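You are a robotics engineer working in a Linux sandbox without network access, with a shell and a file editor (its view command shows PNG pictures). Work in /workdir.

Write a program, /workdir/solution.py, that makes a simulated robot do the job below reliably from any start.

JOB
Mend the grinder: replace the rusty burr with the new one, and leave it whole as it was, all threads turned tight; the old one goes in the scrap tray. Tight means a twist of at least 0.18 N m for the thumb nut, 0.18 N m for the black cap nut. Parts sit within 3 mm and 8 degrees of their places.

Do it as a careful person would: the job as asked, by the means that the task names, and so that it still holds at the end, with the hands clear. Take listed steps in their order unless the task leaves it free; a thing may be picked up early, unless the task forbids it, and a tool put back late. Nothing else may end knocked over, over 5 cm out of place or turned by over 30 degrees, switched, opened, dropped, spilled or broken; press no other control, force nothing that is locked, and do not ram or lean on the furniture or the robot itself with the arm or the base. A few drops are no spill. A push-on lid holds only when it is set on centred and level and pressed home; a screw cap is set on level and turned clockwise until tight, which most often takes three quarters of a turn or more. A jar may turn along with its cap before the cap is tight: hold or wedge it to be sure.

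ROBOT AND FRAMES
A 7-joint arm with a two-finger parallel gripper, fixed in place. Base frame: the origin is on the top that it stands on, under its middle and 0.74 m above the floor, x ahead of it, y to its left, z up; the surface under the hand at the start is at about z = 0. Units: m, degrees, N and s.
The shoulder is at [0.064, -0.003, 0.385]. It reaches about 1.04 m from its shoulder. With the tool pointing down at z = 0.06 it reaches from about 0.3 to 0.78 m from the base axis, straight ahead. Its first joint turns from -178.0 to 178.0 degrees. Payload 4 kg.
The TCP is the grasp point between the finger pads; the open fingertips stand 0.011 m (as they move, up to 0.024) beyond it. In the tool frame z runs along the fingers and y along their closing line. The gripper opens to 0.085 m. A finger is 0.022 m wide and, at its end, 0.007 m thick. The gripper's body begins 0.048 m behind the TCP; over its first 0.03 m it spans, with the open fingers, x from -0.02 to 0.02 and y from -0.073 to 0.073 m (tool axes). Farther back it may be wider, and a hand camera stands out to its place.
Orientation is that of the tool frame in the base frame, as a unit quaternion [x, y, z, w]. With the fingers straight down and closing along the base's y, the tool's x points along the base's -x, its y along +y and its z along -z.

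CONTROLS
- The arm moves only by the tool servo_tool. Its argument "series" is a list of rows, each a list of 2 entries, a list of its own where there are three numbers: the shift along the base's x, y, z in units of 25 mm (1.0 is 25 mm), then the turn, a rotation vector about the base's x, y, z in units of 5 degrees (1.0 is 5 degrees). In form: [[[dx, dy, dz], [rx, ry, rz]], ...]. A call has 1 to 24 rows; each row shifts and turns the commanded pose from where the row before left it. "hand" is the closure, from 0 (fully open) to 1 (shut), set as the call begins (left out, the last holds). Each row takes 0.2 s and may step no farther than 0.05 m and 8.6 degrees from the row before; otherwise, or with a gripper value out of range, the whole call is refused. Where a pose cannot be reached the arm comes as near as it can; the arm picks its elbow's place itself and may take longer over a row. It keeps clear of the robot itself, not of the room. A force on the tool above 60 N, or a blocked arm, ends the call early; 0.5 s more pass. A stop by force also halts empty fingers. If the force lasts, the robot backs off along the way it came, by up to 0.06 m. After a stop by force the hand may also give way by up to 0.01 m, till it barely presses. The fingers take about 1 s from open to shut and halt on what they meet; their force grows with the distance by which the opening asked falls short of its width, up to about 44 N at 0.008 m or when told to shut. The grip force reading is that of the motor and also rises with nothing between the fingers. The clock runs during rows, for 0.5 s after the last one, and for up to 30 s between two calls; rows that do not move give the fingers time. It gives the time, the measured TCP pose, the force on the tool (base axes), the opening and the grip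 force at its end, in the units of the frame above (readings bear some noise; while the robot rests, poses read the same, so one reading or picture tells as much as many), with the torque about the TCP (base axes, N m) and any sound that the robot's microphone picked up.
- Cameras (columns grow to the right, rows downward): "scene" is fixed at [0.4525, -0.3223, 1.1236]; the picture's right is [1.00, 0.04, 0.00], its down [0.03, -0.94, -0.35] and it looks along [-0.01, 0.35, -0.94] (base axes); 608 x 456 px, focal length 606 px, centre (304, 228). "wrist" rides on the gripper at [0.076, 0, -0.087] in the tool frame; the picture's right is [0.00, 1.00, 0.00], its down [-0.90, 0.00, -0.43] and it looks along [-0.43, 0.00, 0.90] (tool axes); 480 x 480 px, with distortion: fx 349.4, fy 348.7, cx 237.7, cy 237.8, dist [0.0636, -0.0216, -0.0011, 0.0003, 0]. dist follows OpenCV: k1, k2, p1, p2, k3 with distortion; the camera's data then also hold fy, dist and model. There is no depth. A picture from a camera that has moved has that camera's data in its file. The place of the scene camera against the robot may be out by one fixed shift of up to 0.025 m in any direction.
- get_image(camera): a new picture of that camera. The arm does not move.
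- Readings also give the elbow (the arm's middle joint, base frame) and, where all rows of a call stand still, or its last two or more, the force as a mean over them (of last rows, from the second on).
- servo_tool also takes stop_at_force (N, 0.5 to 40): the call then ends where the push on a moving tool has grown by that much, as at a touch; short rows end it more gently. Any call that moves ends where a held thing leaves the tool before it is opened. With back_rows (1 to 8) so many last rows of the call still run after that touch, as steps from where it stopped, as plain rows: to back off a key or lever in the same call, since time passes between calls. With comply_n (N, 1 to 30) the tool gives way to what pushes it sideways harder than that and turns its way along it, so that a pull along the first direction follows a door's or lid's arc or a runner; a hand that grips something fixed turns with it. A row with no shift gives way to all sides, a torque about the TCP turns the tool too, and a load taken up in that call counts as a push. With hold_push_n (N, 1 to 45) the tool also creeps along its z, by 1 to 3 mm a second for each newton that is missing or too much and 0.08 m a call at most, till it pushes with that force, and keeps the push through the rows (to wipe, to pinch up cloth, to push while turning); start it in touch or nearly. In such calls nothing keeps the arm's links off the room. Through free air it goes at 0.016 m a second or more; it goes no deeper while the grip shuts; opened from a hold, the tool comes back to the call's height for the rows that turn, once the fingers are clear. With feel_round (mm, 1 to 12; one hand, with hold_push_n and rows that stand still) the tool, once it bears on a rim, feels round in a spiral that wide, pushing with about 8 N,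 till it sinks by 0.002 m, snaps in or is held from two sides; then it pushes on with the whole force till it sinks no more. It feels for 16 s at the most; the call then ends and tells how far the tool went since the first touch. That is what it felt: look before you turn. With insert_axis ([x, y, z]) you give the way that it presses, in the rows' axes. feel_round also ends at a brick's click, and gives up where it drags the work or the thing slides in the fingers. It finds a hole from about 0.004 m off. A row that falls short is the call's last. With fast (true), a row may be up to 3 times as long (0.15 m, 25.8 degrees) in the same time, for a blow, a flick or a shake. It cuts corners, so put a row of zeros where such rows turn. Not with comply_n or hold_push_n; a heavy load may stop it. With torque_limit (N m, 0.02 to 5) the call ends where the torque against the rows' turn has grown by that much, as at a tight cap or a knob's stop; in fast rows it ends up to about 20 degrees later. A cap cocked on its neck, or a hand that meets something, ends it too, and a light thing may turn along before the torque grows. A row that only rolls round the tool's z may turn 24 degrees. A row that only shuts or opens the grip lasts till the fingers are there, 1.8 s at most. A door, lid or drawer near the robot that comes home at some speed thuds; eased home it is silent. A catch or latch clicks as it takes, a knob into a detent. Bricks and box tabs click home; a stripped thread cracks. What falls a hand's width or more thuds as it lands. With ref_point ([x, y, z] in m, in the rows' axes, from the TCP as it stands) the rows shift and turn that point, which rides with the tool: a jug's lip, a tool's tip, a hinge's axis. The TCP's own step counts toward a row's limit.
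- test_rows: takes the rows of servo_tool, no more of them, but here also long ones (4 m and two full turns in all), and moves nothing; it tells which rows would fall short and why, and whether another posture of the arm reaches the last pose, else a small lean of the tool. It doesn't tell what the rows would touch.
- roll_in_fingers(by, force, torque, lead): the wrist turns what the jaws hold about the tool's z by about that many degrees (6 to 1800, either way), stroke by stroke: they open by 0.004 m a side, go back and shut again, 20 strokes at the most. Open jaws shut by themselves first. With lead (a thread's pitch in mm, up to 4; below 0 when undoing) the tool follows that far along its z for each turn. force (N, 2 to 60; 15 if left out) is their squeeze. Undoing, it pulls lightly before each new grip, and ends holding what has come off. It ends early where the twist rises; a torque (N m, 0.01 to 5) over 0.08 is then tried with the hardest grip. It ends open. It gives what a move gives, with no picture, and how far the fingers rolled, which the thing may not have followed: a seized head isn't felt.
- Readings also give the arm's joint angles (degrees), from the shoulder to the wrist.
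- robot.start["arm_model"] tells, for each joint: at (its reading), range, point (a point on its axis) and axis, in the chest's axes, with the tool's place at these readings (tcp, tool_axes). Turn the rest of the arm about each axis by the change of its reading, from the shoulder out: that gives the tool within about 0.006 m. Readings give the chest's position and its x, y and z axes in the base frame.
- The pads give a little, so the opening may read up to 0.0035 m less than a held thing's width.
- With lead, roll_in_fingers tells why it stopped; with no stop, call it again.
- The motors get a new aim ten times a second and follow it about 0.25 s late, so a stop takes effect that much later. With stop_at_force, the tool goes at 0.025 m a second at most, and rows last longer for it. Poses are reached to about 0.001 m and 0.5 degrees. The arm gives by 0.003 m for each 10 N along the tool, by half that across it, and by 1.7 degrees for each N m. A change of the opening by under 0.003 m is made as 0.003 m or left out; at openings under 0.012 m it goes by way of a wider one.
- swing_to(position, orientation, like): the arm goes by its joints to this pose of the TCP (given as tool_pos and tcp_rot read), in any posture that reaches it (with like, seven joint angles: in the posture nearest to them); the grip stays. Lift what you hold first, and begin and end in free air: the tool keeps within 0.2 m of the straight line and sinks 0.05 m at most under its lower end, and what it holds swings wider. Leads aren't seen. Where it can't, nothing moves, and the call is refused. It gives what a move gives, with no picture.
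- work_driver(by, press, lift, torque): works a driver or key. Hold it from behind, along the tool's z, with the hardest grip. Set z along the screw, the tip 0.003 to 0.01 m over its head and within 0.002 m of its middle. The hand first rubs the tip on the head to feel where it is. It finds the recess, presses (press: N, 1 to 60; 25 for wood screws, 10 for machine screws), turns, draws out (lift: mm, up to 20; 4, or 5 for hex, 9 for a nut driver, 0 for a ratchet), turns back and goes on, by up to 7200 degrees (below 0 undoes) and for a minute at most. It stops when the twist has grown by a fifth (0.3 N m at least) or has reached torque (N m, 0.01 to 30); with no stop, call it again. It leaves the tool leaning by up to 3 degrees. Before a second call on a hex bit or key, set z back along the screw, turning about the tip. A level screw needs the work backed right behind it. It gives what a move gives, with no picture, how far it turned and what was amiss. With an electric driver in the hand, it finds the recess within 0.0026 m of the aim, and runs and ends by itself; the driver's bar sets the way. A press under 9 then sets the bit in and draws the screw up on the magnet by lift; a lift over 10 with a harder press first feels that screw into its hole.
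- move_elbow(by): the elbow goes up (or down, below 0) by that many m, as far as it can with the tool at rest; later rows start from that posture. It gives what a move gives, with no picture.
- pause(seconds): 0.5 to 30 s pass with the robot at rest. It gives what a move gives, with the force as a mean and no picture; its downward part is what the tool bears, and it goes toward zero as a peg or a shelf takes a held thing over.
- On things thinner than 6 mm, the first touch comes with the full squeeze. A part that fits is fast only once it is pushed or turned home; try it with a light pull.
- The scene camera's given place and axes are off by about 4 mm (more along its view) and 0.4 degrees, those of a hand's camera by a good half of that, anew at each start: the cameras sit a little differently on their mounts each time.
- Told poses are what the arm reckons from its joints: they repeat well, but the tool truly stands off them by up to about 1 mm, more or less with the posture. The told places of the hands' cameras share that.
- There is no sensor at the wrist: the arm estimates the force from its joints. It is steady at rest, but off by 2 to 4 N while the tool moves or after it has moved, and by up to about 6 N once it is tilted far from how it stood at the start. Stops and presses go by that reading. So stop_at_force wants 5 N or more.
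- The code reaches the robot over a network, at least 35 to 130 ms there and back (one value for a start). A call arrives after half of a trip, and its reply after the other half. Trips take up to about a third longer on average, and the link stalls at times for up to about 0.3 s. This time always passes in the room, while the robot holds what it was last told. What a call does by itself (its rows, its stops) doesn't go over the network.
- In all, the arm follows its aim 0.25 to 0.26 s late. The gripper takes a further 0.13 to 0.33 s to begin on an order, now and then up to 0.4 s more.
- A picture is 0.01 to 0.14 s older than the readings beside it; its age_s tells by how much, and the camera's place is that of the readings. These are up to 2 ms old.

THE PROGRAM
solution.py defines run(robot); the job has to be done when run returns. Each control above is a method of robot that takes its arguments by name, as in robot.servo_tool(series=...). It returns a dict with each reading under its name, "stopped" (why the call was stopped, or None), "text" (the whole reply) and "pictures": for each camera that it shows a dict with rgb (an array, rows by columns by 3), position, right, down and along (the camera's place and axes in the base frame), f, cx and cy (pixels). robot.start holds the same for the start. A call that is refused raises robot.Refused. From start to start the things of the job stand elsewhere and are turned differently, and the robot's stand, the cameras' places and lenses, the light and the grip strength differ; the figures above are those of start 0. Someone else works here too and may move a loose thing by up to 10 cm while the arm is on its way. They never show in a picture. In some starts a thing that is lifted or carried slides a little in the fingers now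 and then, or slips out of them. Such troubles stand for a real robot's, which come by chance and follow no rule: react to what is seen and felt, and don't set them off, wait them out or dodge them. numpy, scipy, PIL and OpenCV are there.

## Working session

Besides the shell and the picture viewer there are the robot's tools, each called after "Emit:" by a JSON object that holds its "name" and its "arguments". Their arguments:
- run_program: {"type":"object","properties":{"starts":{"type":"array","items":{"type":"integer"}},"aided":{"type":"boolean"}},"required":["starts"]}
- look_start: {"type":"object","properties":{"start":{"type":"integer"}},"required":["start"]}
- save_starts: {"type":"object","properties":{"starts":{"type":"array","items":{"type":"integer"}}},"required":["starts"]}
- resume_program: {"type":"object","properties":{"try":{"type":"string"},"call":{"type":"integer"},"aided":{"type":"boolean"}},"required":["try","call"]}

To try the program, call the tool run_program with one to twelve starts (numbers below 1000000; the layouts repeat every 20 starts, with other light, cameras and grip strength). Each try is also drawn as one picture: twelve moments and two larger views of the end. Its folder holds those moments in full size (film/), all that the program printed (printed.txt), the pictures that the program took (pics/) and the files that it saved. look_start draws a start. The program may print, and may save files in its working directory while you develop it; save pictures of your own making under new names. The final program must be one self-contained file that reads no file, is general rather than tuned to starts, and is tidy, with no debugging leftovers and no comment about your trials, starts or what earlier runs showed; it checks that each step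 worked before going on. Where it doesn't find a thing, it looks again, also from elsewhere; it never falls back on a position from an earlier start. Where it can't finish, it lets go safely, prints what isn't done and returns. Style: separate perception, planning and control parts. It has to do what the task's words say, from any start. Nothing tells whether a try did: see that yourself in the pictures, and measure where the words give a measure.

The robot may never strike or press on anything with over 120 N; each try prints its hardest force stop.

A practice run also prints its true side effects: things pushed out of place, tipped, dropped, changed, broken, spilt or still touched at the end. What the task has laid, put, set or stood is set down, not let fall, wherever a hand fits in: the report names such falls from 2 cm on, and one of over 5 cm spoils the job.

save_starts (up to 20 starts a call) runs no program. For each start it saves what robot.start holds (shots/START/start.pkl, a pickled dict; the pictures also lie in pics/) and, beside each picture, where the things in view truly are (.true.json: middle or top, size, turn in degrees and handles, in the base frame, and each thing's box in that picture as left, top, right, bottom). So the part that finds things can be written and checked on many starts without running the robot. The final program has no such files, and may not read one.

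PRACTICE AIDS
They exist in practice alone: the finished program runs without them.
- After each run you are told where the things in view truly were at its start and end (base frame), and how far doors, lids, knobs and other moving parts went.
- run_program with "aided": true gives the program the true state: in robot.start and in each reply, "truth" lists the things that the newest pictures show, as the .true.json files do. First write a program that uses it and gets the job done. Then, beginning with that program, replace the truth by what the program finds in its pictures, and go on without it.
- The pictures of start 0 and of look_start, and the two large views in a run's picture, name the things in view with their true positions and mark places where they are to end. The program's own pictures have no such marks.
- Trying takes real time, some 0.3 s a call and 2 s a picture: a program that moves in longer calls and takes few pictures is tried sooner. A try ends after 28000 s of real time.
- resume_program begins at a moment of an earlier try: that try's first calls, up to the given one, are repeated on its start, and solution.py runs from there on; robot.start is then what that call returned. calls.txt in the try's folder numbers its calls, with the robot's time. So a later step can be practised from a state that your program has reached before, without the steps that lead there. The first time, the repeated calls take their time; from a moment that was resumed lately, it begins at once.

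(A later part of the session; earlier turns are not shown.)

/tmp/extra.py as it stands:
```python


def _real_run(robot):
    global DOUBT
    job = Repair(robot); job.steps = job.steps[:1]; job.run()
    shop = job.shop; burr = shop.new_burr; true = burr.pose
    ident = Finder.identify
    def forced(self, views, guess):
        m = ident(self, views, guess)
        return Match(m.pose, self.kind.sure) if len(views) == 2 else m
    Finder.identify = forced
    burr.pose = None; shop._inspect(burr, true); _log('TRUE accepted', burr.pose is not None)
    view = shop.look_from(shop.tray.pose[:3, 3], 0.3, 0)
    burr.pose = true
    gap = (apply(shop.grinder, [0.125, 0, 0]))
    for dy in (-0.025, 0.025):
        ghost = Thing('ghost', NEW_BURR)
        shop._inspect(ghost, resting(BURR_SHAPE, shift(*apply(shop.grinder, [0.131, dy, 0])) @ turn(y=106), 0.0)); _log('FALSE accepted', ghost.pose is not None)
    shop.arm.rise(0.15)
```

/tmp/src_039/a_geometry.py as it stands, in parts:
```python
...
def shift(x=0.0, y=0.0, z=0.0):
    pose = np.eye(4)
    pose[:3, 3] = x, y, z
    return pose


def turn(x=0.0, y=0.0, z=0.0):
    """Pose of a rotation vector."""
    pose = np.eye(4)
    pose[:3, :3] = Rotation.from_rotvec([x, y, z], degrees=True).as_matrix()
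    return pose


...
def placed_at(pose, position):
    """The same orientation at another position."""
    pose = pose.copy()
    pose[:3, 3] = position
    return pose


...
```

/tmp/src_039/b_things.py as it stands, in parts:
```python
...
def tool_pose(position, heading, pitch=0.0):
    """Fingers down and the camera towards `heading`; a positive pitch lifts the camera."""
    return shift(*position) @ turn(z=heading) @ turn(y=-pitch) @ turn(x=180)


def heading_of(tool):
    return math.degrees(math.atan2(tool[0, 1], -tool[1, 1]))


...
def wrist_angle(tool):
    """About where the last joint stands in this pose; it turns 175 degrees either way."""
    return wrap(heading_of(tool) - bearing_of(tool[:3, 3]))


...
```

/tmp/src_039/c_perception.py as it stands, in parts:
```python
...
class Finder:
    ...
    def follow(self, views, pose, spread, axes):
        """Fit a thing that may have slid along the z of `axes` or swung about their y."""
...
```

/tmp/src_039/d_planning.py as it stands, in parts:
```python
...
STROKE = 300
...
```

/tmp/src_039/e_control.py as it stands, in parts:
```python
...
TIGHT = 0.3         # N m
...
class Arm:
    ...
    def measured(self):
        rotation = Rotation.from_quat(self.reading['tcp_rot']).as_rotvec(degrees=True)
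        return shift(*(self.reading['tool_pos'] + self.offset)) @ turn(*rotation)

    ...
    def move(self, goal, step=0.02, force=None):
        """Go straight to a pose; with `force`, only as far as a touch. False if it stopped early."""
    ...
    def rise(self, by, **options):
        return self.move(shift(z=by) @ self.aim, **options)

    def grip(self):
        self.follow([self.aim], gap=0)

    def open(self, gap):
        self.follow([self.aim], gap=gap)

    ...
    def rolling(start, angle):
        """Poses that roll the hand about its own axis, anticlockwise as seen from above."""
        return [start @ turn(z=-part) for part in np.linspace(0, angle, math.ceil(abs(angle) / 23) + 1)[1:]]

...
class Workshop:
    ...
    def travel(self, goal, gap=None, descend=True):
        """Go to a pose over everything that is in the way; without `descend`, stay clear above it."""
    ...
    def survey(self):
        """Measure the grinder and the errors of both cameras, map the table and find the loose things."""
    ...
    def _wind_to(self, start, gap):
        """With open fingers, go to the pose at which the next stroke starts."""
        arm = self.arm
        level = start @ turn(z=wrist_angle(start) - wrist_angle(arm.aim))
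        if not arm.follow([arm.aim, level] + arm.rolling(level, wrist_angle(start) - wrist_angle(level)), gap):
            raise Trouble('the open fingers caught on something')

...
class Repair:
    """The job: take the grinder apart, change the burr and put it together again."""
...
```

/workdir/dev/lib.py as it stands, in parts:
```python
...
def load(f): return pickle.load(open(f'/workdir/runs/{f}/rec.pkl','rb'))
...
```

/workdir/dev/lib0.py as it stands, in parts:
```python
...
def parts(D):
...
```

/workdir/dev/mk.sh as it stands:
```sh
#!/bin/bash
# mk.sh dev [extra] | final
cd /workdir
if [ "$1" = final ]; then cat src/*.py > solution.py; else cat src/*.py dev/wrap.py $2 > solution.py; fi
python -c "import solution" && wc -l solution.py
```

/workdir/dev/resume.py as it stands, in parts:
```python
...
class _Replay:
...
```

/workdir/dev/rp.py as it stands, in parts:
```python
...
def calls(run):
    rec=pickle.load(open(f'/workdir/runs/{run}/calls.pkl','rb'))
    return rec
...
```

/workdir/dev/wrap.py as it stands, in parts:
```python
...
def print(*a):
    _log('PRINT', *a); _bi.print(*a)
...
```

View /workdir/runs/039_start178/film.png

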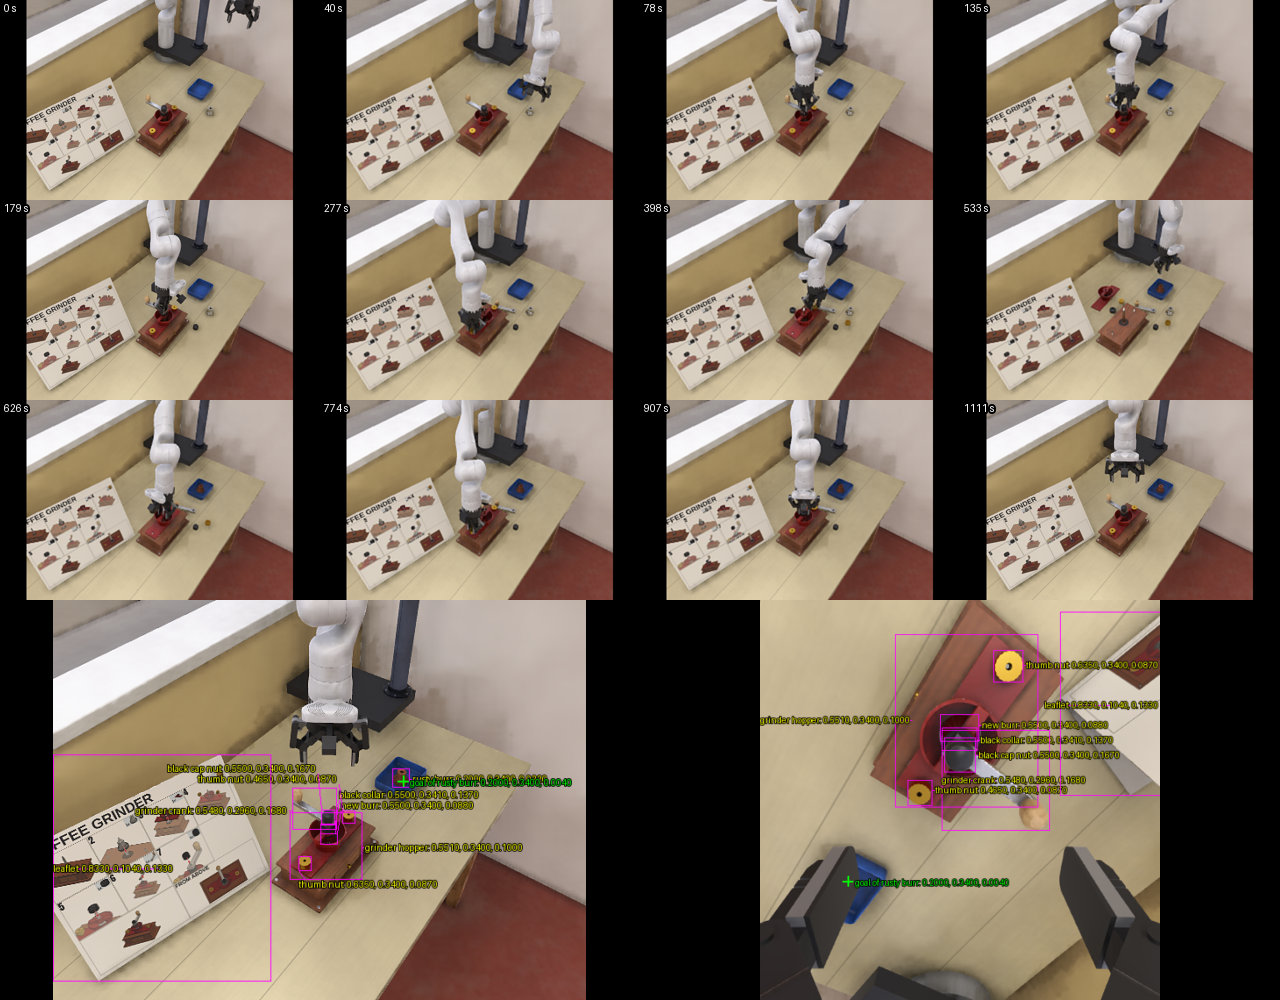

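```bash
cd /workdir; cat dev/wrap.py; echo ------; cat dev/resume.py; echo -----; cat dev/rp.py
```

```text
# ---- development wrapper ----
import pickle as _pickle, traceback as _tb, time as _time, builtins as _bi, functools as _ft, copy as _copy
_LOG = None
_DEPTH = [0]
_STATE = dict(n=0, t=0.0, truth=[], shop=None)
def _log(*a):
    if _LOG:
        _LOG.write(f"{_STATE['n']:4d} {_STATE['t']:6.1f} " + '  ' * _DEPTH[0] + ' '.join(str(x) for x in a) + '\n'); _LOG.flush()
def print(*a):
    _log('PRINT', *a); _bi.print(*a)
def _r(v, k=1, s=1e3): return str(np.round(np.asarray(v, float) * s, k).tolist()).replace(' ', '')
_NAMES = {NEW_BURR: 'new burr', RUSTY_BURR: 'rusty burr', HOPPER: 'grinder hopper', THUMB_NUT: 'thumb nut', COLLAR: 'black collar',
          CRANK: 'grinder crank', CAP_NUT: 'black cap nut', TRAY: 'bmill scrap'}
def _err(kind, pose):
    if pose is None: return 'None'
    c = apply(pose, kind.shape.centre)
    out = f'at {_r(c, 0)} yaw {yaw_of(pose):.0f} tilt {tilt_of(pose):.1f}'
    T = [t for t in _STATE['truth'] if t['name'] == _NAMES[kind]]
    if T:
        pos = lambda t: np.array(t['centre']) if 'centre' in t else np.array(t['top']) + [0, 0, 0.011]
        t = min(T, key=lambda t: np.linalg.norm(pos(t) - c))
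        dy = wrap(yaw_of(pose) - t['yaw'] + (90 if kind in (CRANK, HOPPER) else 0), kind.symmetry) if kind.symmetry else 0
        out += f" ERR {_r(c - pos(t))} dyaw {dy:.1f} truetilt {t.get('tilt')}"
    return out
class _Proxy:
    def __init__(s, robot):
        s._r = robot; s.Refused = robot.Refused; s.start = robot.start; s.rec = [('start', {}, s._pack(robot.start))]
    @staticmethod
    def _pack(r):
        r = dict(r)
        r['pictures'] = {k: dict(p, rgb=cv2.imencode('.png', p['rgb'])[1]) for k, p in (r.get('pictures') or {}).items()}
        return r
    def __getattr__(s, name):
        f = getattr(s._r, name)
        def call(**k):
            _STATE['n'] += 1
            try: r = f(**k)
            except s.Refused as e:
                s.rec.append((name, k, str(e))); _log('.', name, 'REFUSED', str(e)[:300]); raise
            s.rec.append((name, k, s._pack(r)))
            _STATE['t'] = r.get('time', _STATE['t'])
            if name == 'get_image': _STATE['truth'] = r.get('truth') or []; _log('. pic', k['camera'])
            elif name == 'test_rows':
                if 'every row' not in r['text']: _log('. test', r['text'][:200].replace('\n', '|'))
            else:
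                o = {a: (round(b, 2) if isinstance(b, float) else b) for a, b in k.items() if a not in ('series', 'position', 'orientation', 'like')}
                R = np.eye(4); R[:3, :3] = Rotation.from_quat(r['tcp_rot']).as_matrix(); J = r['joint angles']
                tot = np.sum(k['series'], axis=0) if 'series' in k else np.zeros((2, 3))
                _log('.', name[:5], len(k.get('series', [])), f"d{_r(tot[0], 1, 25)} r{_r(tot[1], 0, 5)}", o or '', f"-> p{_r(r['tool_pos'])} h{heading_of(R):.0f} F{_r(r['contact_force'], 1, 1)} Tz{r['wrist_torque'][2]} g{r['finger_gap'] * 1e3:.1f} J{J[2]:.0f},{J[4]:.0f},{J[5]:.0f},{J[6]:.0f}",
                     ('STOP ' + str(r['stopped'])[:70]) if r['stopped'] else '', 'OUTOFREACH' if 'out of reach' in r['text'] else '',
                     *[l[:150] for l in r['text'].split('\n') if l.startswith(('sound', 'felt', 'feel', 'heard')) or 'microphone' in l])
            return r
        return call
def _trace(cls, name, after=None):
    f = getattr(cls, name)
    @_ft.wraps(f)
    def g(self, *a, **k):
        _log(name.upper(), *[x.name for x in a if isinstance(x, Thing)])
        _DEPTH[0] += 1
        try:
            r = f(self, *a, **k)
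            if after: _log('=', after(self, r, *a))
            return r
        finally: _DEPTH[0] -= 1
    setattr(cls, name, g)
def _quiet(cls, name, after):
    f = getattr(cls, name)
    @_ft.wraps(f)
    def g(self, *a, **k):
        outer = not _STATE.get('busy'); _STATE['busy'] = True; t0 = _time.process_time()
        try: r = f(self, *a, **k)
        finally:
            if outer: _STATE['busy'] = False
        if outer: _log('~', name, after(self, r, *a), f'({_time.process_time() - t0:.1f}s)')
        return r
    setattr(cls, name, g)
def _held(s):
    out = f'held {_r(s.held[:3, 3])} crook {tilt_of(tool_pose([0, 0, 0], 0) @ s.held):.1f}'
    return out
def _gerr(s):
    T = [t for t in _STATE['truth0'] if t['name'] == 'grinder hopper']
    out = f'grinder {_r(s.grinder[:3, 3])} yaw {yaw_of(s.grinder):.1f} camerr {_r(s.wrist_error[:3, 3])} scene {_r(s.scene_error[:3, 3])}'
    return out + (f" ERR {_r(s.grinder[:2, 3] - T[0]['centre'][:2])} {wrap(yaw_of(s.grinder) - T[0]['yaw']):.1f}" if T else '')
def _install():
    for n in ('find', '_inspect', 'park', 'set_down', 'let_go', '_unscrew', 'slide_on', 'screw_on', '_start_thread', 'recover', 'line_up', '_tip_back', '_unwind'):
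        if hasattr(Workshop, n): _trace(Workshop, n)
    _trace(Workshop, 'survey', lambda s, r: _gerr(s))
    _trace(Workshop, 'pick', lambda s, r, t: _held(s) + f' regrasps {s.grasp.regrasps} next {s.grasp.next_pitch:.0f}')
    _trace(Workshop, 'check_hold', lambda s, r: _held(s) + f' slid {r * 1e3:.1f}')
    for n in ('take_off', 'scrap', 'fit', 'check'): _trace(Repair, n)
    for n in ('identify', 'track', 'follow', 'refine', 'either_way_up'):
        _quiet(Finder, n, lambda s, r, *a: f'{_NAMES[s.kind]} {r.score:.2f} ' + _err(s.kind, r.pose))
    _quiet(Finder, 'candidates', lambda s, r, *a: _NAMES[s.kind] + ' ' + '; '.join(f'{m.score:.2f} ' + _r(m.pose[:3, 3], 0) for m in ranked(r)[:4]))
    global measure_grinder
    _mg = measure_grinder
    def measure_grinder(*a):
        r = _mg(*a); _log('~ measure_grinder', round(r[0].score, 2)); return r
_real_run = run
def run(robot):
    global _LOG
    _LOG = open('log.txt', 'w'); _install()
    _STATE['truth0'] = robot.start.get('truth') or []
    p = _Proxy(robot)
    try: _real_run(p)
    except Exception:
        _log(_tb.format_exc()); _bi.print('CRASH', _tb.format_exc()[-600:])
    _log('END cpu', round(_time.process_time()))
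    _pickle.dump(p.rec, open('calls.pkl', 'wb'))
------


# ---- resume harness: the survey is replayed from a recording, the parts' poses come from its truth ----
class _Replay:
    class Refused(Exception): pass
    def __init__(s, rec): s.rec, s.i = rec, 0; s.start = s.un(rec[0][2])
    @staticmethod
    def un(r):
        r = dict(r); r['pictures'] = {k: dict(p, rgb=cv2.imdecode(p['rgb'], 1)) for k, p in r['pictures'].items()}; return r
    def __getattr__(s, name):
        def call(**k):
            s.i += 1
            while s.rec[s.i][0] != name or s.rec[s.i][1].get('camera') != k.get('camera'): s.i += 1
            if isinstance(s.rec[s.i][2], str): raise s.Refused(s.rec[s.i][2])
            return s.un(s.rec[s.i][2])
        return call
def _real_run(robot):
    run, call, step, lost, count = min(_CASES, key=lambda c: np.linalg.norm(np.subtract(_pickle.load(open(f'/workdir/runs/{c[0]}/calls.pkl', 'rb'))[c[1]][2]['tool_pos'], robot.start['tool_pos'])))
    rec = _pickle.load(open(f'/workdir/runs/{run}/calls.pkl', 'rb'))
    job = Repair(_Replay(rec)); shop = job.shop
    global _LOG
    keep, _LOG = _LOG, None
    shop.survey(); _LOG = keep
    import re
    names = {'thumb nut': None, 'black cap nut': 0, 'grinder crank': 1, 'black collar': 2, 'grinder hopper': 5, 'rusty burr': 6}
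    things = {t.name: t for t in shop.parts + [shop.new_burr]}; current = None
    for l in open(f'/workdir/runs/{run}/log.txt'):
        if not l.split() or not l.split()[0].isdigit() or int(l.split()[0]) > call: continue
        m = re.search(r'(?:TAKE_OFF|FIT|SCRAP) (.*)$', l)
        if m: current = things[m[1]]
        m = re.search(r'~ (?:track|follow) ([a-z ]+) [\d.]+ at (\S+) yaw (\S+) tilt', l)
        if m and current and _NAMES[current.kind] == m[1]:
            pose = turn(z=float(m[3]) + (90 if current.kind is HOPPER and run < '015' else 0))
            shop.note(current, shift(*np.array(eval(m[2])) / 1e3 - apply(pose, current.kind.shape.centre)) @ pose); current.tight = 'FIT' in step.upper()
    if lost: things[lost].pose = None
    shop.robot = shop.arm.robot = robot; shop.arm.reading = robot.start; shop.arm.aim = shop.arm.measured()
    k = [n for n, _ in job.steps].index(step); job.steps = job.steps[k:k + count]
    shop.recover()
    job.run()
-----
exec(open('/workdir/dev/lib.py').read())
def calls(run):
    rec=pickle.load(open(f'/workdir/runs/{run}/calls.pkl','rb'))
    return rec
def pic(rec,i):
    r=rec[i][2]; p=dict(next(iter(r['pictures'].values()))) if i else dict(r['pictures']['wrist']); p['rgb']=cv2.imdecode(p['rgb'],1); return p
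def gap_at(rec,i):
    while not isinstance(rec[i][2],dict) or 'finger_gap' not in rec[i][2]: i-=1
    return rec[i][2]['finger_gap']
class Done(BaseException): pass
class Replay:
    """Feeds recorded replies to the program; stops before call number `until`+1."""
    class Refused(Exception): pass
    def __init__(s,rec,until): s.rec,s.i,s.until=rec,0,until; s.start=s.un(rec[0][2])
    @staticmethod
    def un(r):
        r=dict(r); r['pictures']={k:dict(p,rgb=cv2.imdecode(p['rgb'],1)) for k,p in r['pictures'].items()}; return r
    def __getattr__(s,name):
        def call(**k):
            if s.i>=s.until: raise Done
            s.i+=1
            while s.i<len(s.rec) and (s.rec[s.i][0]!=name or s.rec[s.i][1].get('camera')!=k.get('camera')) and s.rec[s.i][0] in('get_image','test_rows'): s.i+=1
            if s.i>=len(s.rec): raise Done
            n,_,r=s.rec[s.i]; globals().get('_STATE',{})['n']=s.i
            if n!=name: print('DIVERGED at',s.i,n,name); raise Done
            if isinstance(r,str): raise s.Refused(r)
            return s.un(r)
        return call
def replay(rec,until):
    job=Repair(Replay(rec,until))
    try: job.run()
    except Done: pass
    return job
def view_at(shop,rec,i):
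    v=View(pic(rec,i),shop.wrist_tint,gap_at(rec,i)); v.move_camera(v.pose@shop.wrist_error); return v
def surveyed(run):
    rec=calls(run); job=Repair(Replay(rec,10**6)); job.shop.survey(); return rec,job.shop

def filed(run,name):
    from PIL import Image
    p=json.load(open(f'/workdir/runs/{run}/pics/{name}.json')); p['rgb']=np.array(Image.open(f'/workdir/runs/{run}/pics/{name}.png').convert('RGB')); return p
```

```bash
cd /workdir; grep -n "STEP\|step" runs/039_start173/log.txt | tail; tail -120 runs/039_start173/log.txt | cut -c1-220
```

```text
 382  847.0     . pic wrist
 383  848.0     . servo 2 d[-0.5,-0.1,-0.6] r[-0.0,0.0,-0.0] {'stop_at_force': 8} -> p[339.6,-149.5,196.8] h-26 F[1.4,-0.4,-0.6] Tz0.13 g34.0 J-19,14,32,-13  
 384  848.0     . pic wrist
 384  848.0   SLIDE_ON collar
 385  853.3     . servo 24 d[0.0,0.0,-47.3] r[0.0,0.0,0.0] {'stop_at_force': 6} -> p[338.7,-149.7,156.1] h-26 F[0.7,-1.0,0.8] Tz0.18 g34.0 J-14,18,24,-16 STOP stopped in row 23: the force on the tool changed by as much a
 385  853.3   LET_GO
 386  854.6     . servo 1 d[0.0,0.0,0.0] r[0.0,0.0,0.0] {'hand': 0.41} -> p[338.7,-149.7,156.1] h-26 F[1.0,-1.2,0.4] Tz0.18 g49.5 J-14,18,24,-16  
 387  856.4     . servo 6 d[0.4,0.1,50.0] r[0.0,0.0,0.0]  -> p[339.9,-149.4,206.4] h-26 F[0.1,-1.4,-1.8] Tz-0.11 g49.5 J-19,13,34,-11  
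 388  856.4     . pic wrist
 388  856.4     ~ follow black collar 0.59 at [339.0,-150.0,138.0] yaw 91 tilt 0.0 (0.0s)
 388  856.4 FIT crank
 388  856.4   PICK crank
 390  860.0     . servo 12 d[118.0,-142.7,-130.2] r[-0.0,-0.0,-66.0] {'hand': 0.53} -> p[458.0,-292.8,75.7] h-92 F[1.1,-0.9,0.1] Tz0.14 g39.5 J1,-2,32,-54  
 391  860.0     . pic wrist
 391  860.0     ~ track grinder crank 0.56 at [459.0,-248.0,24.0] yaw -2 tilt 0.0 (0.0s)
 393  861.2     . servo 2 d[0.1,0.3,-9.6] r[0.0,0.0,0.0]  -> p[457.7,-291.7,66.6] h-92 F[0.7,-1.2,0.4] Tz0.16 g39.5 J2,-2,31,-54  
 394  863.6     . servo 3 d[0.0,0.0,-40.0] r[0.0,0.0,0.0] {'stop_at_force': 8} -> p[457.3,-291.8,26.7] h-92 F[1.8,-0.1,1.4] Tz0.17 g39.5 J2,-3,27,-54  
 395  863.6     . pic wrist
 395  863.6     ~ track grinder crank 0.65 at [459.0,-248.0,24.0] yaw -2 tilt 0.0 (0.0s)
 396  865.1     . servo 1 d[0.0,0.0,0.0] r[0.0,0.0,0.0] {'hand': 1.0} -> p[457.3,-291.8,26.8] h-92 F[1.9,-0.2,1.7] Tz0.16 g24.0 J2,-3,27,-54  
 396  865.1     = held [0.5,0.0,26.4] crook 0.4 regrasps 0 next 0
 396  865.1   LINE_UP crank
 398  867.8     . servo 4 d[0.0,0.0,46.8] r[0.0,0.0,0.0] {'stop_at_force': 20} -> p[457.6,-291.9,73.4] h-92 F[1.8,-0.9,-1.8] Tz0.09 g24.0 J2,-3,32,-53  
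 399  871.1     . servo 14 d[-118.2,141.9,134.5] r[0.0,0.0,93.0]  -> p[339.5,-150.0,207.4] h1 F[1.5,-1.0,-0.6] Tz0.05 g24.0 J-25,17,35,11  
 399  871.1     CHECK_HOLD
 400  871.1       . pic wrist
 400  871.1       ~ follow grinder crank 0.60 at [296.0,-150.0,205.0] yaw 90 tilt 0.3 (0.0s)
 400  871.1       ~ either_way_up grinder crank 0.60 at [296.0,-150.0,205.0] yaw 90 tilt 0.3 (0.0s)
 400  871.1       = held [0.5,-0.0,26.6] crook 0.4 slid 0.2
 401  872.4     . servo 3 d[-0.6,0.4,-9.5] r[0.0,0.0,0.0] {'stop_at_force': 8} -> p[338.9,-149.5,198.2] h0 F[1.6,-2.0,-0.4] Tz-0.06 g24.0 J-24,18,33,10  
 402  872.4     . pic wrist
 402  872.4   SLIDE_ON crank
 403  876.3     . servo 19 d[0.0,0.0,-34.3] r[0.0,0.0,0.0] {'stop_at_force': 6} -> p[338.7,-149.5,170.8] h1 F[-0.2,-0.4,1.4] Tz0.08 g24.0 J-21,21,27,7 STOP stopped in row 16: the force on the tool changed by as much as w
 403  876.3   LET_GO
 404  877.5     . servo 1 d[0.0,0.0,0.0] r[0.0,0.0,0.0] {'hand': 0.53} -> p[338.8,-149.5,170.8] h1 F[0.2,-0.4,1.0] Tz0.07 g40.0 J-21,21,27,7  
 405  879.2     . servo 6 d[-0.0,-0.0,50.0] r[0.0,0.0,0.0]  -> p[338.8,-149.2,221.3] h0 F[0.6,-0.8,-2.0] Tz0.01 g40.0 J-26,15,37,13  
 406  879.2     . pic wrist
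 406  879.2     ~ follow grinder crank 0.69 at [292.0,-149.0,163.0] yaw 90 tilt 11.8 (1.0s)
 406  879.2 FIT cap nut
 406  879.2   PICK cap nut
 408  882.8     . servo 9 d[119.1,8.1,-142.9] r[0.0,0.0,-9.0] {'hand': 0.55} -> p[457.9,-141.7,78.0] h-9 F[0.5,-0.3,-0.3] Tz0.08 g37.2 J-11,21,24,-8  
 409  882.8     . pic wrist
 409  882.8     ~ track black cap nut 0.62 at [458.0,-141.0,11.0] yaw 79 tilt 0.0 (0.0s)
 411  884.0     . servo 2 d[0.0,0.2,-9.8] r[0.0,-0.0,-2.0]  -> p[458.1,-141.0,68.1] h-11 F[-0.2,-1.1,1.4] Tz0.29 g37.2 J-10,20,22,-10  
 412  886.4     . servo 3 d[0.0,0.0,-40.0] r[0.0,0.0,0.0] {'stop_at_force': 8} -> p[457.9,-141.5,27.7] h-11 F[1.4,-0.7,0.8] Tz0.05 g37.2 J-8,21,17,-11  
 413  886.4     . pic wrist
 413  886.4     ~ track black cap nut 0.62 at [458.0,-141.0,11.0] yaw 80 tilt 0.0 (0.0s)
 414  887.9     . servo 1 d[0.0,0.0,0.0] r[0.0,0.0,0.0] {'hand': 1.0} -> p[457.9,-141.5,28.0] h-11 F[1.4,-0.8,1.3] Tz0.05 g26.7 J-8,21,17,-11  
 414  887.9     = held [-0.3,0.0,27.9] crook 0.3 regrasps 0 next 0
 414  887.9   LINE_UP cap nut
 416  890.3     . servo 3 d[0.0,0.0,40.0] r[0.0,0.0,0.0] {'stop_at_force': 20} -> p[457.9,-141.7,68.5] h-11 F[0.4,-0.8,-1.4] Tz-0.14 g26.7 J-11,22,22,-12  
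 417  894.5     . servo 18 d[-118.5,-8.1,141.3] r[0.0,0.0,120.0]  -> p[339.4,-149.8,209.9] h109 F[1.4,-0.6,-1.1] Tz0.0 g26.7 J-60,42,46,93  
 417  894.5     CHECK_HOLD
 418  894.5       . pic wrist
 418  894.5       ~ follow black cap nut 0.64 at [339.0,-149.0,193.0] yaw -160 tilt 0.4 (0.0s)
 418  894.5       ~ either_way_up black cap nut 0.64 at [339.0,-149.0,193.0] yaw -160 tilt 0.4 (0.0s)
 418  894.5       = held [-0.3,0.0,28.0] crook 0.3 slid 0.1
 419  896.0     . servo 4 d[-0.2,-0.0,-10.4] r[-0.0,-0.0,0.0] {'stop_at_force': 8} -> p[339.5,-149.4,199.4] h110 F[0.2,-1.6,0.5] Tz-0.1 g26.7 J-58,45,43,91  
 420  896.0     . pic wrist
 420  896.0   SCREW_ON cap nut
 420  896.0     _START_THREAD
 421  898.9       . servo 17 d[0.0,0.0,-15.1] r[0.0,0.0,0.0] {'stop_at_force': 6} -> p[339.8,-150.1,190.1] h110 F[1.5,-2.5,-0.1] Tz0.08 g26.7 J-56,47,41,89 STOP stopped in row 11: the force on the tool changed by as much
 422  899.8       . servo 2 d[0.0,0.0,-2.0] r[-0.0,0.0,12.0]  -> p[339.5,-149.3,190.0] h121 F[-0.3,-1.7,7.1] Tz-0.45 g26.5 J-59,49,43,98  
 423  904.3       . servo 14 d[0.0,0.0,0.0] r[2.0,-2.0,-300.0] {'torque_limit': 0.3} -> p[339.4,-150.0,189.2] h-178 F[0.0,-1.5,2.6] Tz-0.06 g26.5 J73,-54,50,-91  
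 424  905.4       . servo 3 d[0.0,0.0,4.1] r[0.0,0.0,0.0]  -> p[339.4,-149.9,189.2] h-178 F[3.0,-5.2,-9.5] Tz-0.09 g26.5 J73,-54,50,-91  
 425  906.4       . servo 2 d[0.0,0.0,-3.0] r[0.0,0.0,0.0]  -> p[339.4,-150.0,189.2] h-178 F[0.8,-1.9,-3.1] Tz-0.12 g26.5 J73,-53,50,-91  
 426  911.6     . servo 16 d[0.0,-0.6,0.0] r[0.0,0.0,300.0] {'hand': 0.55} -> p[339.7,-150.8,190.0] h122 F[1.1,-1.7,0.2] Tz-0.05 g38.5 J-70,56,52,92  
 427  918.8     . servo 15 d[0.0,0.0,0.0] r[0.0,0.0,-300.0] {'torque_limit': 0.3, 'hand': 1.0} -> p[340.2,-150.0,189.0] h-178 F[3.1,-0.4,0.2] Tz-0.04 g26.7 J61,-46,43,-100  
 428  924.1     . servo 16 d[0.0,0.0,-0.8] r[0.0,0.0,300.0] {'hand': 0.55} -> p[339.2,-151.0,189.4] h122 F[0.4,-0.5,-0.9] Tz-0.01 g38.0 J-69,56,51,92  
 429  929.9     . servo 15 d[0.0,0.0,0.0] r[0.0,0.0,-300.0] {'torque_limit': 0.3, 'hand': 1.0} -> p[339.7,-150.1,188.0] h-178 F[0.1,-0.9,1.3] Tz-0.12 g26.7 J69,-51,48,-94  
 430  935.3     . servo 16 d[0.0,0.0,-0.8] r[0.0,0.0,300.0] {'hand': 0.55} -> p[339.5,-150.7,188.0] h122 F[0.8,-0.4,0.3] Tz0.09 g37.5 J-66,54,49,94  
 431  940.4     . servo 15 d[0.0,0.0,0.0] r[0.0,0.0,-300.0] {'torque_limit': 0.3, 'hand': 1.0} -> p[340.1,-150.1,187.2] h-178 F[2.3,-0.3,0.3] Tz-0.08 g26.5 J70,-52,49,-93  
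 432  945.6     . servo 16 d[0.0,0.0,-0.8] r[0.0,0.0,300.0] {'hand': 0.55} -> p[339.9,-151.0,187.2] h122 F[1.1,-0.4,-0.5] Tz0.05 g38.5 J-74,60,55,88  
 433  952.6     . servo 15 d[0.0,0.0,0.0] r[0.0,0.0,-300.0] {'torque_limit': 0.3, 'hand': 1.0} -> p[339.6,-150.1,186.4] h-178 F[1.0,-0.1,0.1] Tz-0.06 g26.7 J62,-47,43,-99  
 434  958.6     . servo 16 d[0.0,0.0,-0.8] r[0.0,0.0,300.0] {'hand': 0.55} -> p[339.1,-149.0,185.9] h122 F[1.9,-0.2,-0.6] Tz0.15 g37.5 J-69,57,52,90  
 435  963.9     . servo 15 d[0.0,0.0,0.0] r[0.0,0.0,-300.0] {'torque_limit': 0.3, 'hand': 1.0} -> p[338.7,-150.0,185.0] h-179 F[-2.5,-3.0,0.4] Tz-0.02 g26.7 J54,-42,38,-105  
 436  970.0     . servo 16 d[0.0,0.0,-0.8] r[0.0,0.0,300.0] {'hand': 0.55} -> p[339.3,-150.3,185.8] h122 F[-0.5,-1.6,-0.8] Tz-0.02 g37.5 J-67,56,49,92  
 437  975.2     . servo 15 d[0.0,0.0,0.0] r[0.0,0.0,-300.0] {'torque_limit': 0.3, 'hand': 1.0} -> p[339.1,-150.1,184.6] h-179 F[-1.8,-3.1,-1.0] Tz0.01 g26.5 J69,-52,48,-93  
 438  980.5     . servo 16 d[0.0,0.0,-0.6] r[0.0,0.0,300.0] {'hand': 0.55} -> p[339.7,-149.5,185.0] h122 F[-0.5,-2.2,-0.1] Tz0.06 g38.5 J-70,58,52,90  
 439  983.1     . servo 15 d[0.0,0.0,0.0] r[0.0,0.0,-300.0] {'torque_limit': 0.3, 'hand': 1.0} -> p[340.2,-149.5,185.1] h40 F[1.5,-1.5,-1.3] Tz-0.17 g26.7 J-21,17,30,51 STOP stopped in row 6: the torque grew by the amoun
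 440  985.5     . servo 6 d[-0.8,-0.4,-0.7] r[-0.0,0.0,81.0] {'hand': 0.55} -> p[339.3,-150.4,184.7] h123 F[1.7,-0.6,-0.2] Tz0.05 g37.5 J-61,52,45,97  
 441  987.2     . servo 15 d[0.0,0.0,0.0] r[0.0,0.0,-300.0] {'torque_limit': 0.3, 'hand': 1.0} -> p[339.7,-150.0,184.7] h114 F[1.8,0.2,-0.2] Tz-0.44 g26.7 J-55,47,41,93 STOP stopped in row 3: the torque grew by the amoun
 442  988.9     . servo 3 d[-0.3,0.1,-0.3] r[-0.0,0.0,8.0] {'hand': 0.55} -> p[339.8,-149.9,183.6] h123 F[1.2,-0.5,1.2] Tz0.12 g38.0 J-57,49,42,100  
 443  990.5     . servo 15 d[0.0,0.0,0.0] r[0.0,0.0,-300.0] {'torque_limit': 0.3, 'hand': 1.0} -> p[339.6,-149.4,184.0] h113 F[1.8,0.2,-0.5] Tz-0.41 g26.7 J-50,43,39,97 STOP stopped in row 3: the torque grew by the amoun
 444  992.8     . servo 3 d[-0.2,-0.5,0.4] r[-0.0,-0.0,9.0] {'hand': 0.55} -> p[340.1,-151.5,184.8] h123 F[0.2,-0.5,-0.6] Tz0.12 g37.5 J-52,46,39,104  
 445  994.6     . servo 15 d[0.0,0.0,0.0] r[0.0,0.0,-300.0] {'torque_limit': 0.3, 'hand': 1.0} -> p[339.9,-150.8,184.5] h109 F[2.0,-1.7,0.8] Tz-0.14 g26.7 J-43,37,35,99 STOP stopped in row 3: the torque grew by the amoun
 445  994.6   LET_GO
 446  995.9     . servo 1 d[0.0,0.0,0.0] r[0.0,0.0,0.0] {'hand': 0.55} -> p[339.9,-150.7,184.5] h110 F[1.8,-1.5,0.7] Tz-0.03 g38.0 J-43,38,35,99  
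 447  997.9     . servo 7 d[-0.2,0.0,50.0] r[0.0,0.0,0.0]  -> p[339.8,-150.0,234.0] h110 F[0.4,-1.2,-0.5] Tz0.06 g38.0 J-52,29,44,107  
 448  997.9     . pic wrist
 448  997.9     ~ follow black cap nut 0.58 at [339.0,-149.0,167.0] yaw 90 tilt 0.0 (0.0s)
 448  997.9 CHECK
 449 1003.5   . servo 24 d[-0.3,0.1,4.4] r[0.0,0.0,-180.0]  -> p[340.4,-150.6,239.0] h-70 F[0.4,0.8,-0.3] Tz0.07 g38.0 J-6,3,40,-44  
 450 1006.2   . servo 11 d[-0.1,0.1,1.9] r[-0.0,-0.0,-78.0]  -> p[340.3,-150.3,240.9] h-148 F[0.3,-1.1,-0.2] Tz-0.04 g38.0 J13,-6,41,-113  
 451 1006.2   . pic wrist
 452 1010.3   . servo 17 d[-0.6,0.4,-0.9] r[0.0,-0.0,120.0]  -> p[339.9,-150.2,239.3] h-28 F[0.5,-0.7,-1.9] Tz-0.09 g38.0 J-14,6,40,-7  
 453 1010.3   . pic wrist
 454 1014.6   . servo 18 d[-0.2,0.7,0.6] r[0.0,0.0,120.0]  -> p[339.9,-150.4,239.8] h92 F[0.3,-1.6,-0.8] Tz-0.01 g38.0 J-44,23,44,96  
 455 1014.6   . pic wrist
 456 1019.9   . servo 18 d[-0.6,0.7,90.0] r[-0.0,-0.0,-120.0] {'hand': 0.0} -> p[339.8,-150.5,329.4] h-28 F[0.4,-1.1,-0.8] Tz-0.29 g85.3 J-22,4,58,-4  
 456 1019.9   ~ refine black cap nut 0.64 at [339.0,-149.0,167.0] yaw 86 tilt 0.0 (0.0s)
 456 1019.9   ~ refine black cap nut 0.64 at [339.0,-149.0,167.0] yaw 91 tilt 0.0 (0.0s)
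 456 1019.9   ~ refine black cap nut 0.63 at [339.0,-149.0,167.0] yaw 93 tilt 0.0 (0.0s)
 456 1019.9   ~ refine grinder crank 0.57 at [296.0,-146.0,170.0] yaw 85 tilt 0.0 (0.1s)
 456 1019.9   ~ refine grinder crank 0.23 at [295.0,-147.0,169.0] yaw 87 tilt 0.0 (0.1s)
 456 1019.9   ~ refine grinder crank 0.10 at [296.0,-153.0,167.0] yaw 96 tilt 0.0 (0.1s)
 456 1019.9   ~ refine black collar 0.44 at [340.0,-149.0,138.0] yaw 86 tilt 0.0 (0.1s)
 456 1019.9   ~ refine black collar 0.44 at [340.0,-149.0,138.0] yaw 89 tilt 0.0 (0.1s)
 456 1019.9   ~ refine black collar 0.44 at [340.0,-149.0,138.0] yaw 96 tilt 0.0 (0.0s)
 456 1019.9   ~ refine thumb nut 0.78 at [340.0,-234.0,88.0] yaw 85 tilt 0.0 (0.0s)
 456 1019.9   ~ refine thumb nut 0.76 at [340.0,-234.0,88.0] yaw 90 tilt 0.0 (0.0s)
 456 1019.9   ~ refine thumb nut 0.77 at [340.0,-234.0,88.0] yaw 94 tilt 0.0 (0.0s)
 456 1019.9   ~ refine thumb nut 0.75 at [339.0,-64.0,88.0] yaw 87 tilt 0.0 (0.0s)
 456 1019.9   ~ refine thumb nut 0.75 at [339.0,-64.0,88.0] yaw 89 tilt 0.0 (0.0s)
 456 1019.9   ~ refine thumb nut 0.75 at [339.0,-64.0,88.0] yaw 95 tilt 0.0 (0.0s)
 456 1019.9   ~ refine grinder hopper 0.61 at [339.0,-149.0,100.0] yaw -180 tilt 0.0 (0.1s)
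 456 1019.9   ~ refine grinder hopper 0.61 at [339.0,-149.0,100.0] yaw -180 tilt 0.0 (0.1s)
 456 1019.9   ~ refine grinder hopper 0.61 at [339.0,-149.0,100.0] yaw -180 tilt 0.0 (0.1s)
 456 1019.9 PRINT Done: the burr is changed, the threads are tight and the old burr is in the tray.
 456 1019.9 END cpu 30
```

```bash
cd /workdir; cat > /tmp/exp1.py <<'E'


def _real_run(robot):
    rec = _pickle.load(open('/workdir/runs/039_start173/calls.pkl', 'rb'))
    def truth(tag):
        T = {}
        for cam in ('scene', 'wrist'):
            for t in robot.get_image(camera=cam).get('truth') or []: T[t['name']] = t
        _bi.print(tag, ' | '.join(f"{n[-6:]} {T[n].get('centre')} y{T[n]['yaw']} t{T[n].get('tilt')}" for n in ('grinder crank', 'black collar', 'black cap nut') if n in T))
        return T
    T = truth('start'); _bi.print(T.get('grinder crank'))
    for i in range(421, 448):
        name, k, _ = rec[i]
        r = getattr(robot, name)(**k)
        if 'torque_limit' in k or i > 444: truth(f'{i} {str(r["stopped"])[:20]}')
E
dev/mk.sh dev /tmp/exp1.py
```

```text
1899 solution.py
```

Emit:
{"name": "resume_program", "arguments": {"try": "039_start173", "call": 420, "aided": true}}

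```text
start 173: the program ran to its end; ended at 999 s after 55 calls; force stops 0; side effects: none; picture: runs/040_start173/film.png
truly, at the start (base frame, m): new burr middle [0.494, 0.004, 0.018], turned 77.0 degrees; grinder hopper middle [0.34, -0.15, 0.1], turned 90.0 degrees; black collar middle [0.34, -0.15, 0.137], turned 90.0 degrees; grinder crank middle [0.296, -0.15, 0.168], turned 180.0 degrees; thumb nut middle [0.34, -0.235, 0.087], turned 90.0 degrees; thumb nut middle [0.34, -0.065, 0.087], turned 90.0 degrees; black cap nut middle [0.34, -0.15, 0.167], turned 90.0 degrees; rusty burr middle [0.34, -0.15, 0.088], turned 90.0 degrees; bmill scrap top [0.34, 0.2, 0.004], turned 90.0 degrees
truly, at the end (base frame, m): new burr middle [0.34, -0.15, 0.088], turned 90.0 degrees; grinder hopper middle [0.339, -0.15, 0.1], turned 90.0 degrees; black collar middle [0.341, -0.15, 0.137], turned 111.0 degrees; grinder crank middle [0.296, -0.146, 0.168], turned 175.0 degrees; thumb nut middle [0.34, -0.235, 0.087], turned 174.0 degrees; thumb nut middle [0.34, -0.065, 0.087], turned 16.0 degrees; black cap nut middle [0.34, -0.15, 0.167], turned -74.0 degrees; rusty burr middle [0.34, 0.2, 0.022], turned 126.0 degrees; bmill scrap top [0.34, 0.2, 0.004], turned 90.0 degrees; leaflet middle [0.128, -0.436, 0.133], turned 103.0 degrees; scrap tray middle [0.34, 0.2, 0.015], turned 90.0 degrees
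start  crank [0.293, -0.15, 0.161] y-180.0 t13 | collar [0.341, -0.15, 0.137] y112.0 t0 | ap nut [0.34, -0.149, 0.182] y-52.0 t1
{'name': 'grinder crank', 'centre': [0.293, -0.15, 0.161], 'size': [0.112, 0.024, 0.048], 'yaw': -180.0, 'tilt': 13, 'foot_top_z': [0.126, 0.197]}
423 stopped in row 11: t  crank [0.293, -0.15, 0.162] y-180.0 t12 | collar [0.341, -0.15, 0.137] y113.0 t0 | ap nut [0.34, -0.15, 0.172] y93.0 t0
427 None  crank [0.293, -0.15, 0.163] y179.0 t10 | collar [0.341, -0.15, 0.137] y113.0 t0 | ap nut [0.34, -0.15, 0.171] y153.0 t0
429 None  crank [0.294, -0.149, 0.164] y178.0 t8 | collar [0.341, -0.15, 0.137] y113.0 t0 | ap nut [0.34, -0.15, 0.171] y-147.0 t0
431 None  crank [0.294, -0.148, 0.165] y177.0 t6 | collar [0.341, -0.15, 0.137] y112.0 t1 | ap nut [0.34, -0.15, 0.17] y-87.0 t0
433 None  crank [0.295, -0.147, 0.166] y176.0 t4 | collar [0.341, -0.15, 0.137] y111.0 t1 | ap nut [0.34, -0.15, 0.169] y-27.0 t0
435 None  crank [0.295, -0.147, 0.167] y175.0 t3 | collar [0.341, -0.15, 0.137] y111.0 t1 | ap nut [0.34, -0.15, 0.168] y33.0 t0
437 None  crank [0.296, -0.146, 0.168] y175.0 t1 | collar [0.341, -0.15, 0.137] y111.0 t1 | ap nut [0.34, -0.15, 0.167] y93.0 t0
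439 stopped in row 10: t  crank [0.296, -0.146, 0.168] y175.0 t0 | collar [0.341, -0.15, 0.137] y111.0 t0 | ap nut [0.34, -0.15, 0.167] y-73.0 t0
441 stopped in row 3: th  crank [0.296, -0.146, 0.168] y175.0 t0 | collar [0.341, -0.15, 0.137] y111.0 t0 | ap nut [0.34, -0.15, 0.167] y-84.0 t0
443 stopped in row 3: th  crank [0.296, -0.146, 0.168] y175.0 t0 | collar [0.341, -0.15, 0.137] y111.0 t0 | ap nut [0.34, -0.15, 0.167] y-81.0 t0
445 stopped in row 3: th  crank [0.296, -0.146, 0.168] y175.0 t0 | collar [0.341, -0.15, 0.137] y111.0 t0 | ap nut [0.34, -0.15, 0.167] y-75.0 t0
446 None  crank [0.296, -0.146, 0.168] y175.0 t0 | collar [0.341, -0.15, 0.137] y111.0 t0 | ap nut [0.34, -0.15, 0.167] y-74.0 t0
447 None  crank [0.296, -0.146, 0.168] y175.0 t0 | collar [0.341, -0.15, 0.137] y111.0 t0 | ap nut [0.34, -0.15, 0.167] y-74.0 t0
```

```bash
cd /workdir; cat > /tmp/exp2.py <<'E'


def _real_run(robot):
    rec = _pickle.load(open('/workdir/runs/039_start173/calls.pkl', 'rb'))
    job = Repair(_Replay(rec)); shop = job.shop
    global _LOG
    keep, _LOG = _LOG, None
    shop.survey(); _LOG = keep
    shop.new_burr.pose = None
    def truth(tag):
        T = {}
        for cam in ('scene', 'wrist'):
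            for t in robot.get_image(camera=cam).get('truth') or []: T[t['name']] = t
            if 'grinder crank' in T and 'black cap nut' in T: break
        r = shop.arm.reading
        _bi.print(tag, ' | '.join(f"{n[-6:]} {T[n].get('centre')} y{T[n]['yaw']} t{T[n].get('tilt')}" for n in ('grinder crank', 'black cap nut') if n in T), 'F', r['contact_force'], 'Tz', r['wrist_torque'][2], 'h', round(heading_of(shop.arm.measured())), 'gap', r['finger_gap'], str(r.get('stopped'))[:30])
    for i in range(421, 440):
        name, k, _ = rec[i]
        r = getattr(robot, name)(**k)
    arm = shop.arm
    shop.robot = arm.robot = robot; arm.reading = r; arm.aim = arm.measured()
    truth('first stop')
    cap, crank = shop.parts[:2]
    start = placed_at(tool_pose([0, 0, 0], heading_of(arm.aim)), [*shop.grinder[:2, 3], arm.aim[2, 3]])
    start = start @ turn(z=wrist_angle(start) - STROKE / 2)
    def strokes(n):
        for _ in range(n):
            shop._wind_to(start, 0.038); truth('  open')
            arm.grip(); truth('  shut')
            arm.follow([start] + arm.rolling(start, -STROKE), gap=0, torque_limit=TIGHT); truth('  turned')
        arm.open(0.038); truth('  released')
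    strokes(3)
    arm.rise(0.05)
    seat = shop.grinder @ crank.seat
    tools = sorted((seat @ tool_pose([0, 0.088, 0.045], h) for h in (90, -90)), key=lambda t: abs(wrist_angle(t)))
    shop.travel(shift(z=0.04) @ tools[0], 0.05); arm.move(tools[0], force=8); truth('round knob')
    arm.grip(); truth('shut on knob')
    arm.follow([arm.aim] * 3); truth('waited')
    arm.open(0.05); truth('opened')
    arm.rise(0.04)
    shop.travel(shift(z=0.04) @ start, 0.038); arm.move(start, force=8)
    strokes(3)
    arm.rise(0.05); truth('end')
E
sed -n '1,/^def _real_run/p' dev/resume.py | head -n -1 > /tmp/rpl.py; cat /tmp/rpl.py /tmp/exp2.py > /tmp/extra.py; dev/mk.sh dev /tmp/extra.py
```

```text
1943 solution.py
```

Emit:
{"name": "resume_program", "arguments": {"try": "039_start173", "call": 420, "aided": true}}

```text
start 173: the program ran to its end; ended at 1046 s after 77 calls; force stops 0; side effects: none; picture: runs/041_start173/film.png
truly, at the start (base frame, m): new burr middle [0.494, 0.004, 0.018], turned 77.0 degrees; grinder hopper middle [0.34, -0.15, 0.1], turned 90.0 degrees; black collar middle [0.34, -0.15, 0.137], turned 90.0 degrees; grinder crank middle [0.296, -0.15, 0.168], turned 180.0 degrees; thumb nut middle [0.34, -0.235, 0.087], turned 90.0 degrees; thumb nut middle [0.34, -0.065, 0.087], turned 90.0 degrees; black cap nut middle [0.34, -0.15, 0.167], turned 90.0 degrees; rusty burr middle [0.34, -0.15, 0.088], turned 90.0 degrees; bmill scrap top [0.34, 0.2, 0.004], turned 90.0 degrees
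truly, at the end (base frame, m): new burr middle [0.34, -0.15, 0.088], turned 90.0 degrees; grinder hopper middle [0.339, -0.15, 0.1], turned 90.0 degrees; black collar middle [0.341, -0.15, 0.137], turned 111.0 degrees; grinder crank middle [0.296, -0.148, 0.168], turned 177.0 degrees; thumb nut middle [0.34, -0.235, 0.087], turned 174.0 degrees; thumb nut middle [0.34, -0.065, 0.087], turned 16.0 degrees; black cap nut middle [0.34, -0.15, 0.167], turned -91.0 degrees; rusty burr middle [0.34, 0.2, 0.022], turned 126.0 degrees; bmill scrap top [0.34, 0.2, 0.004], turned 90.0 degrees; leaflet middle [0.128, -0.436, 0.133], turned 103.0 degrees; scrap tray middle [0.34, 0.2, 0.015], turned 90.0 degrees
 y-89.0 t0 F [1.9, -1.6, 0.2] Tz -0.11 h 122 gap 0.0265 None
  turned  crank [0.296, -0.146, 0.168] y175.0 t0 | ap nut [0.34, -0.15, 0.167] y-91.0 t0 F [2.3, -1.5, 0.2] Tz -0.36 h 110 gap 0.0267 stopped in row 3: the torque g
  released  crank [0.296, -0.146, 0.168] y175.0 t0 | ap nut [0.34, -0.15, 0.167] y-91.0 t0 F [1.7, -1.9, -0.6] Tz 0.06 h 110 gap 0.038 None
round knob  crank [0.296, -0.146, 0.168] y175.0 t0 | ap nut [0.34, -0.15, 0.167] y-91.0 t0 F [0.5, -1.0, 0.2] Tz 0.23 h 1 gap 0.05 None
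shut on knob  crank [0.296, -0.148, 0.168] y177.0 t0 | ap nut [0.34, -0.15, 0.167] y-89.0 t0 F [1.2, 10.8, 4.2] Tz 0.31 h 1 gap 0.0235 None
waited  crank [0.296, -0.148, 0.168] y177.0 t0 | ap nut [0.34, -0.15, 0.167] y-89.0 t0 F [1.0, 10.4, 4.4] Tz 0.33 h 1 gap 0.0235 None
opened  crank [0.296, -0.148, 0.168] y177.0 t0 | ap nut [0.34, -0.15, 0.167] y-89.0 t0 F [1.5, -1.1, -1.0] Tz 0.11 h 1 gap 0.0505 None
  open  crank [0.296, -0.148, 0.168] y177.0 t0 | ap nut [0.34, -0.15, 0.167] y-89.0 t0 F [0.9, -1.5, -0.2] Tz 0.2 h 122 gap 0.0385 None
  shut  crank [0.296, -0.148, 0.168] y177.0 t0 | ap nut [0.34, -0.15, 0.167] y-89.0 t0 F [0.0, -2.3, -0.1] Tz -0.15 h 122 gap 0.0265 None
  turned  crank [0.296, -0.148, 0.168] y177.0 t0 | ap nut [0.34, -0.15, 0.167] y-88.0 t0 F [0.4, -1.8, 0.8] Tz -0.34 h 117 gap 0.0267 stopped in row 3: the torque g
  open  crank [0.296, -0.148, 0.168] y177.0 t0 | ap nut [0.34, -0.15, 0.167] y-88.0 t0 F [-0.3, 0.1, 0.5] Tz 0.15 h 123 gap 0.038 None
  shut  crank [0.296, -0.148, 0.168] y177.0 t0 | ap nut [0.34, -0.15, 0.167] y-88.0 t0 F [-0.4, 0.0, 1.2] Tz 0.24 h 123 gap 0.0265 None
  turned  crank [0.296, -0.148, 0.168] y177.0 t0 | ap nut [0.34, -0.15, 0.167] y-91.0 t0 F [0.1, -0.7, 0.6] Tz -0.06 h 100 gap 0.0265 stopped in row 4: the torque g
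  open  crank [0.296, -0.148, 0.168] y177.0 t0 | ap nut [0.34, -0.15, 0.167] y-91.0 t0 F [1.6, -0.8, -1.5] Tz 0.07 h 122 gap 0.0385 None
  shut  crank [0.296, -0.148, 0.168] y177.0 t0 | ap nut [0.34, -0.15, 0.167] y-91.0 t0 F [0.5, -1.8, -1.3] Tz -0.15 h 122 gap 0.0265 None
  turned  crank [0.296, -0.148, 0.168] y177.0 t0 | ap nut [0.34, -0.15, 0.167] y-91.0 t0 F [1.3, 0.1, -0.8] Tz -0.59 h 115 gap 0.0267 stopped in row 3: the torque g
  released  crank [0.296, -0.148, 0.168] y177.0 t0 | ap nut [0.34, -0.15, 0.167] y-91.0 t0 F [1.5, -0.5, -1.0] Tz -0.06 h 117 gap 0.038 None
end  crank [0.296, -0.148, 0.168] y177.0 t0 | ap nut [0.34, -0.15, 0.167] y-91.0 t0 F [0.0, 0.7, -1.7] Tz -0.21 h 117 gap 0.038 None
```

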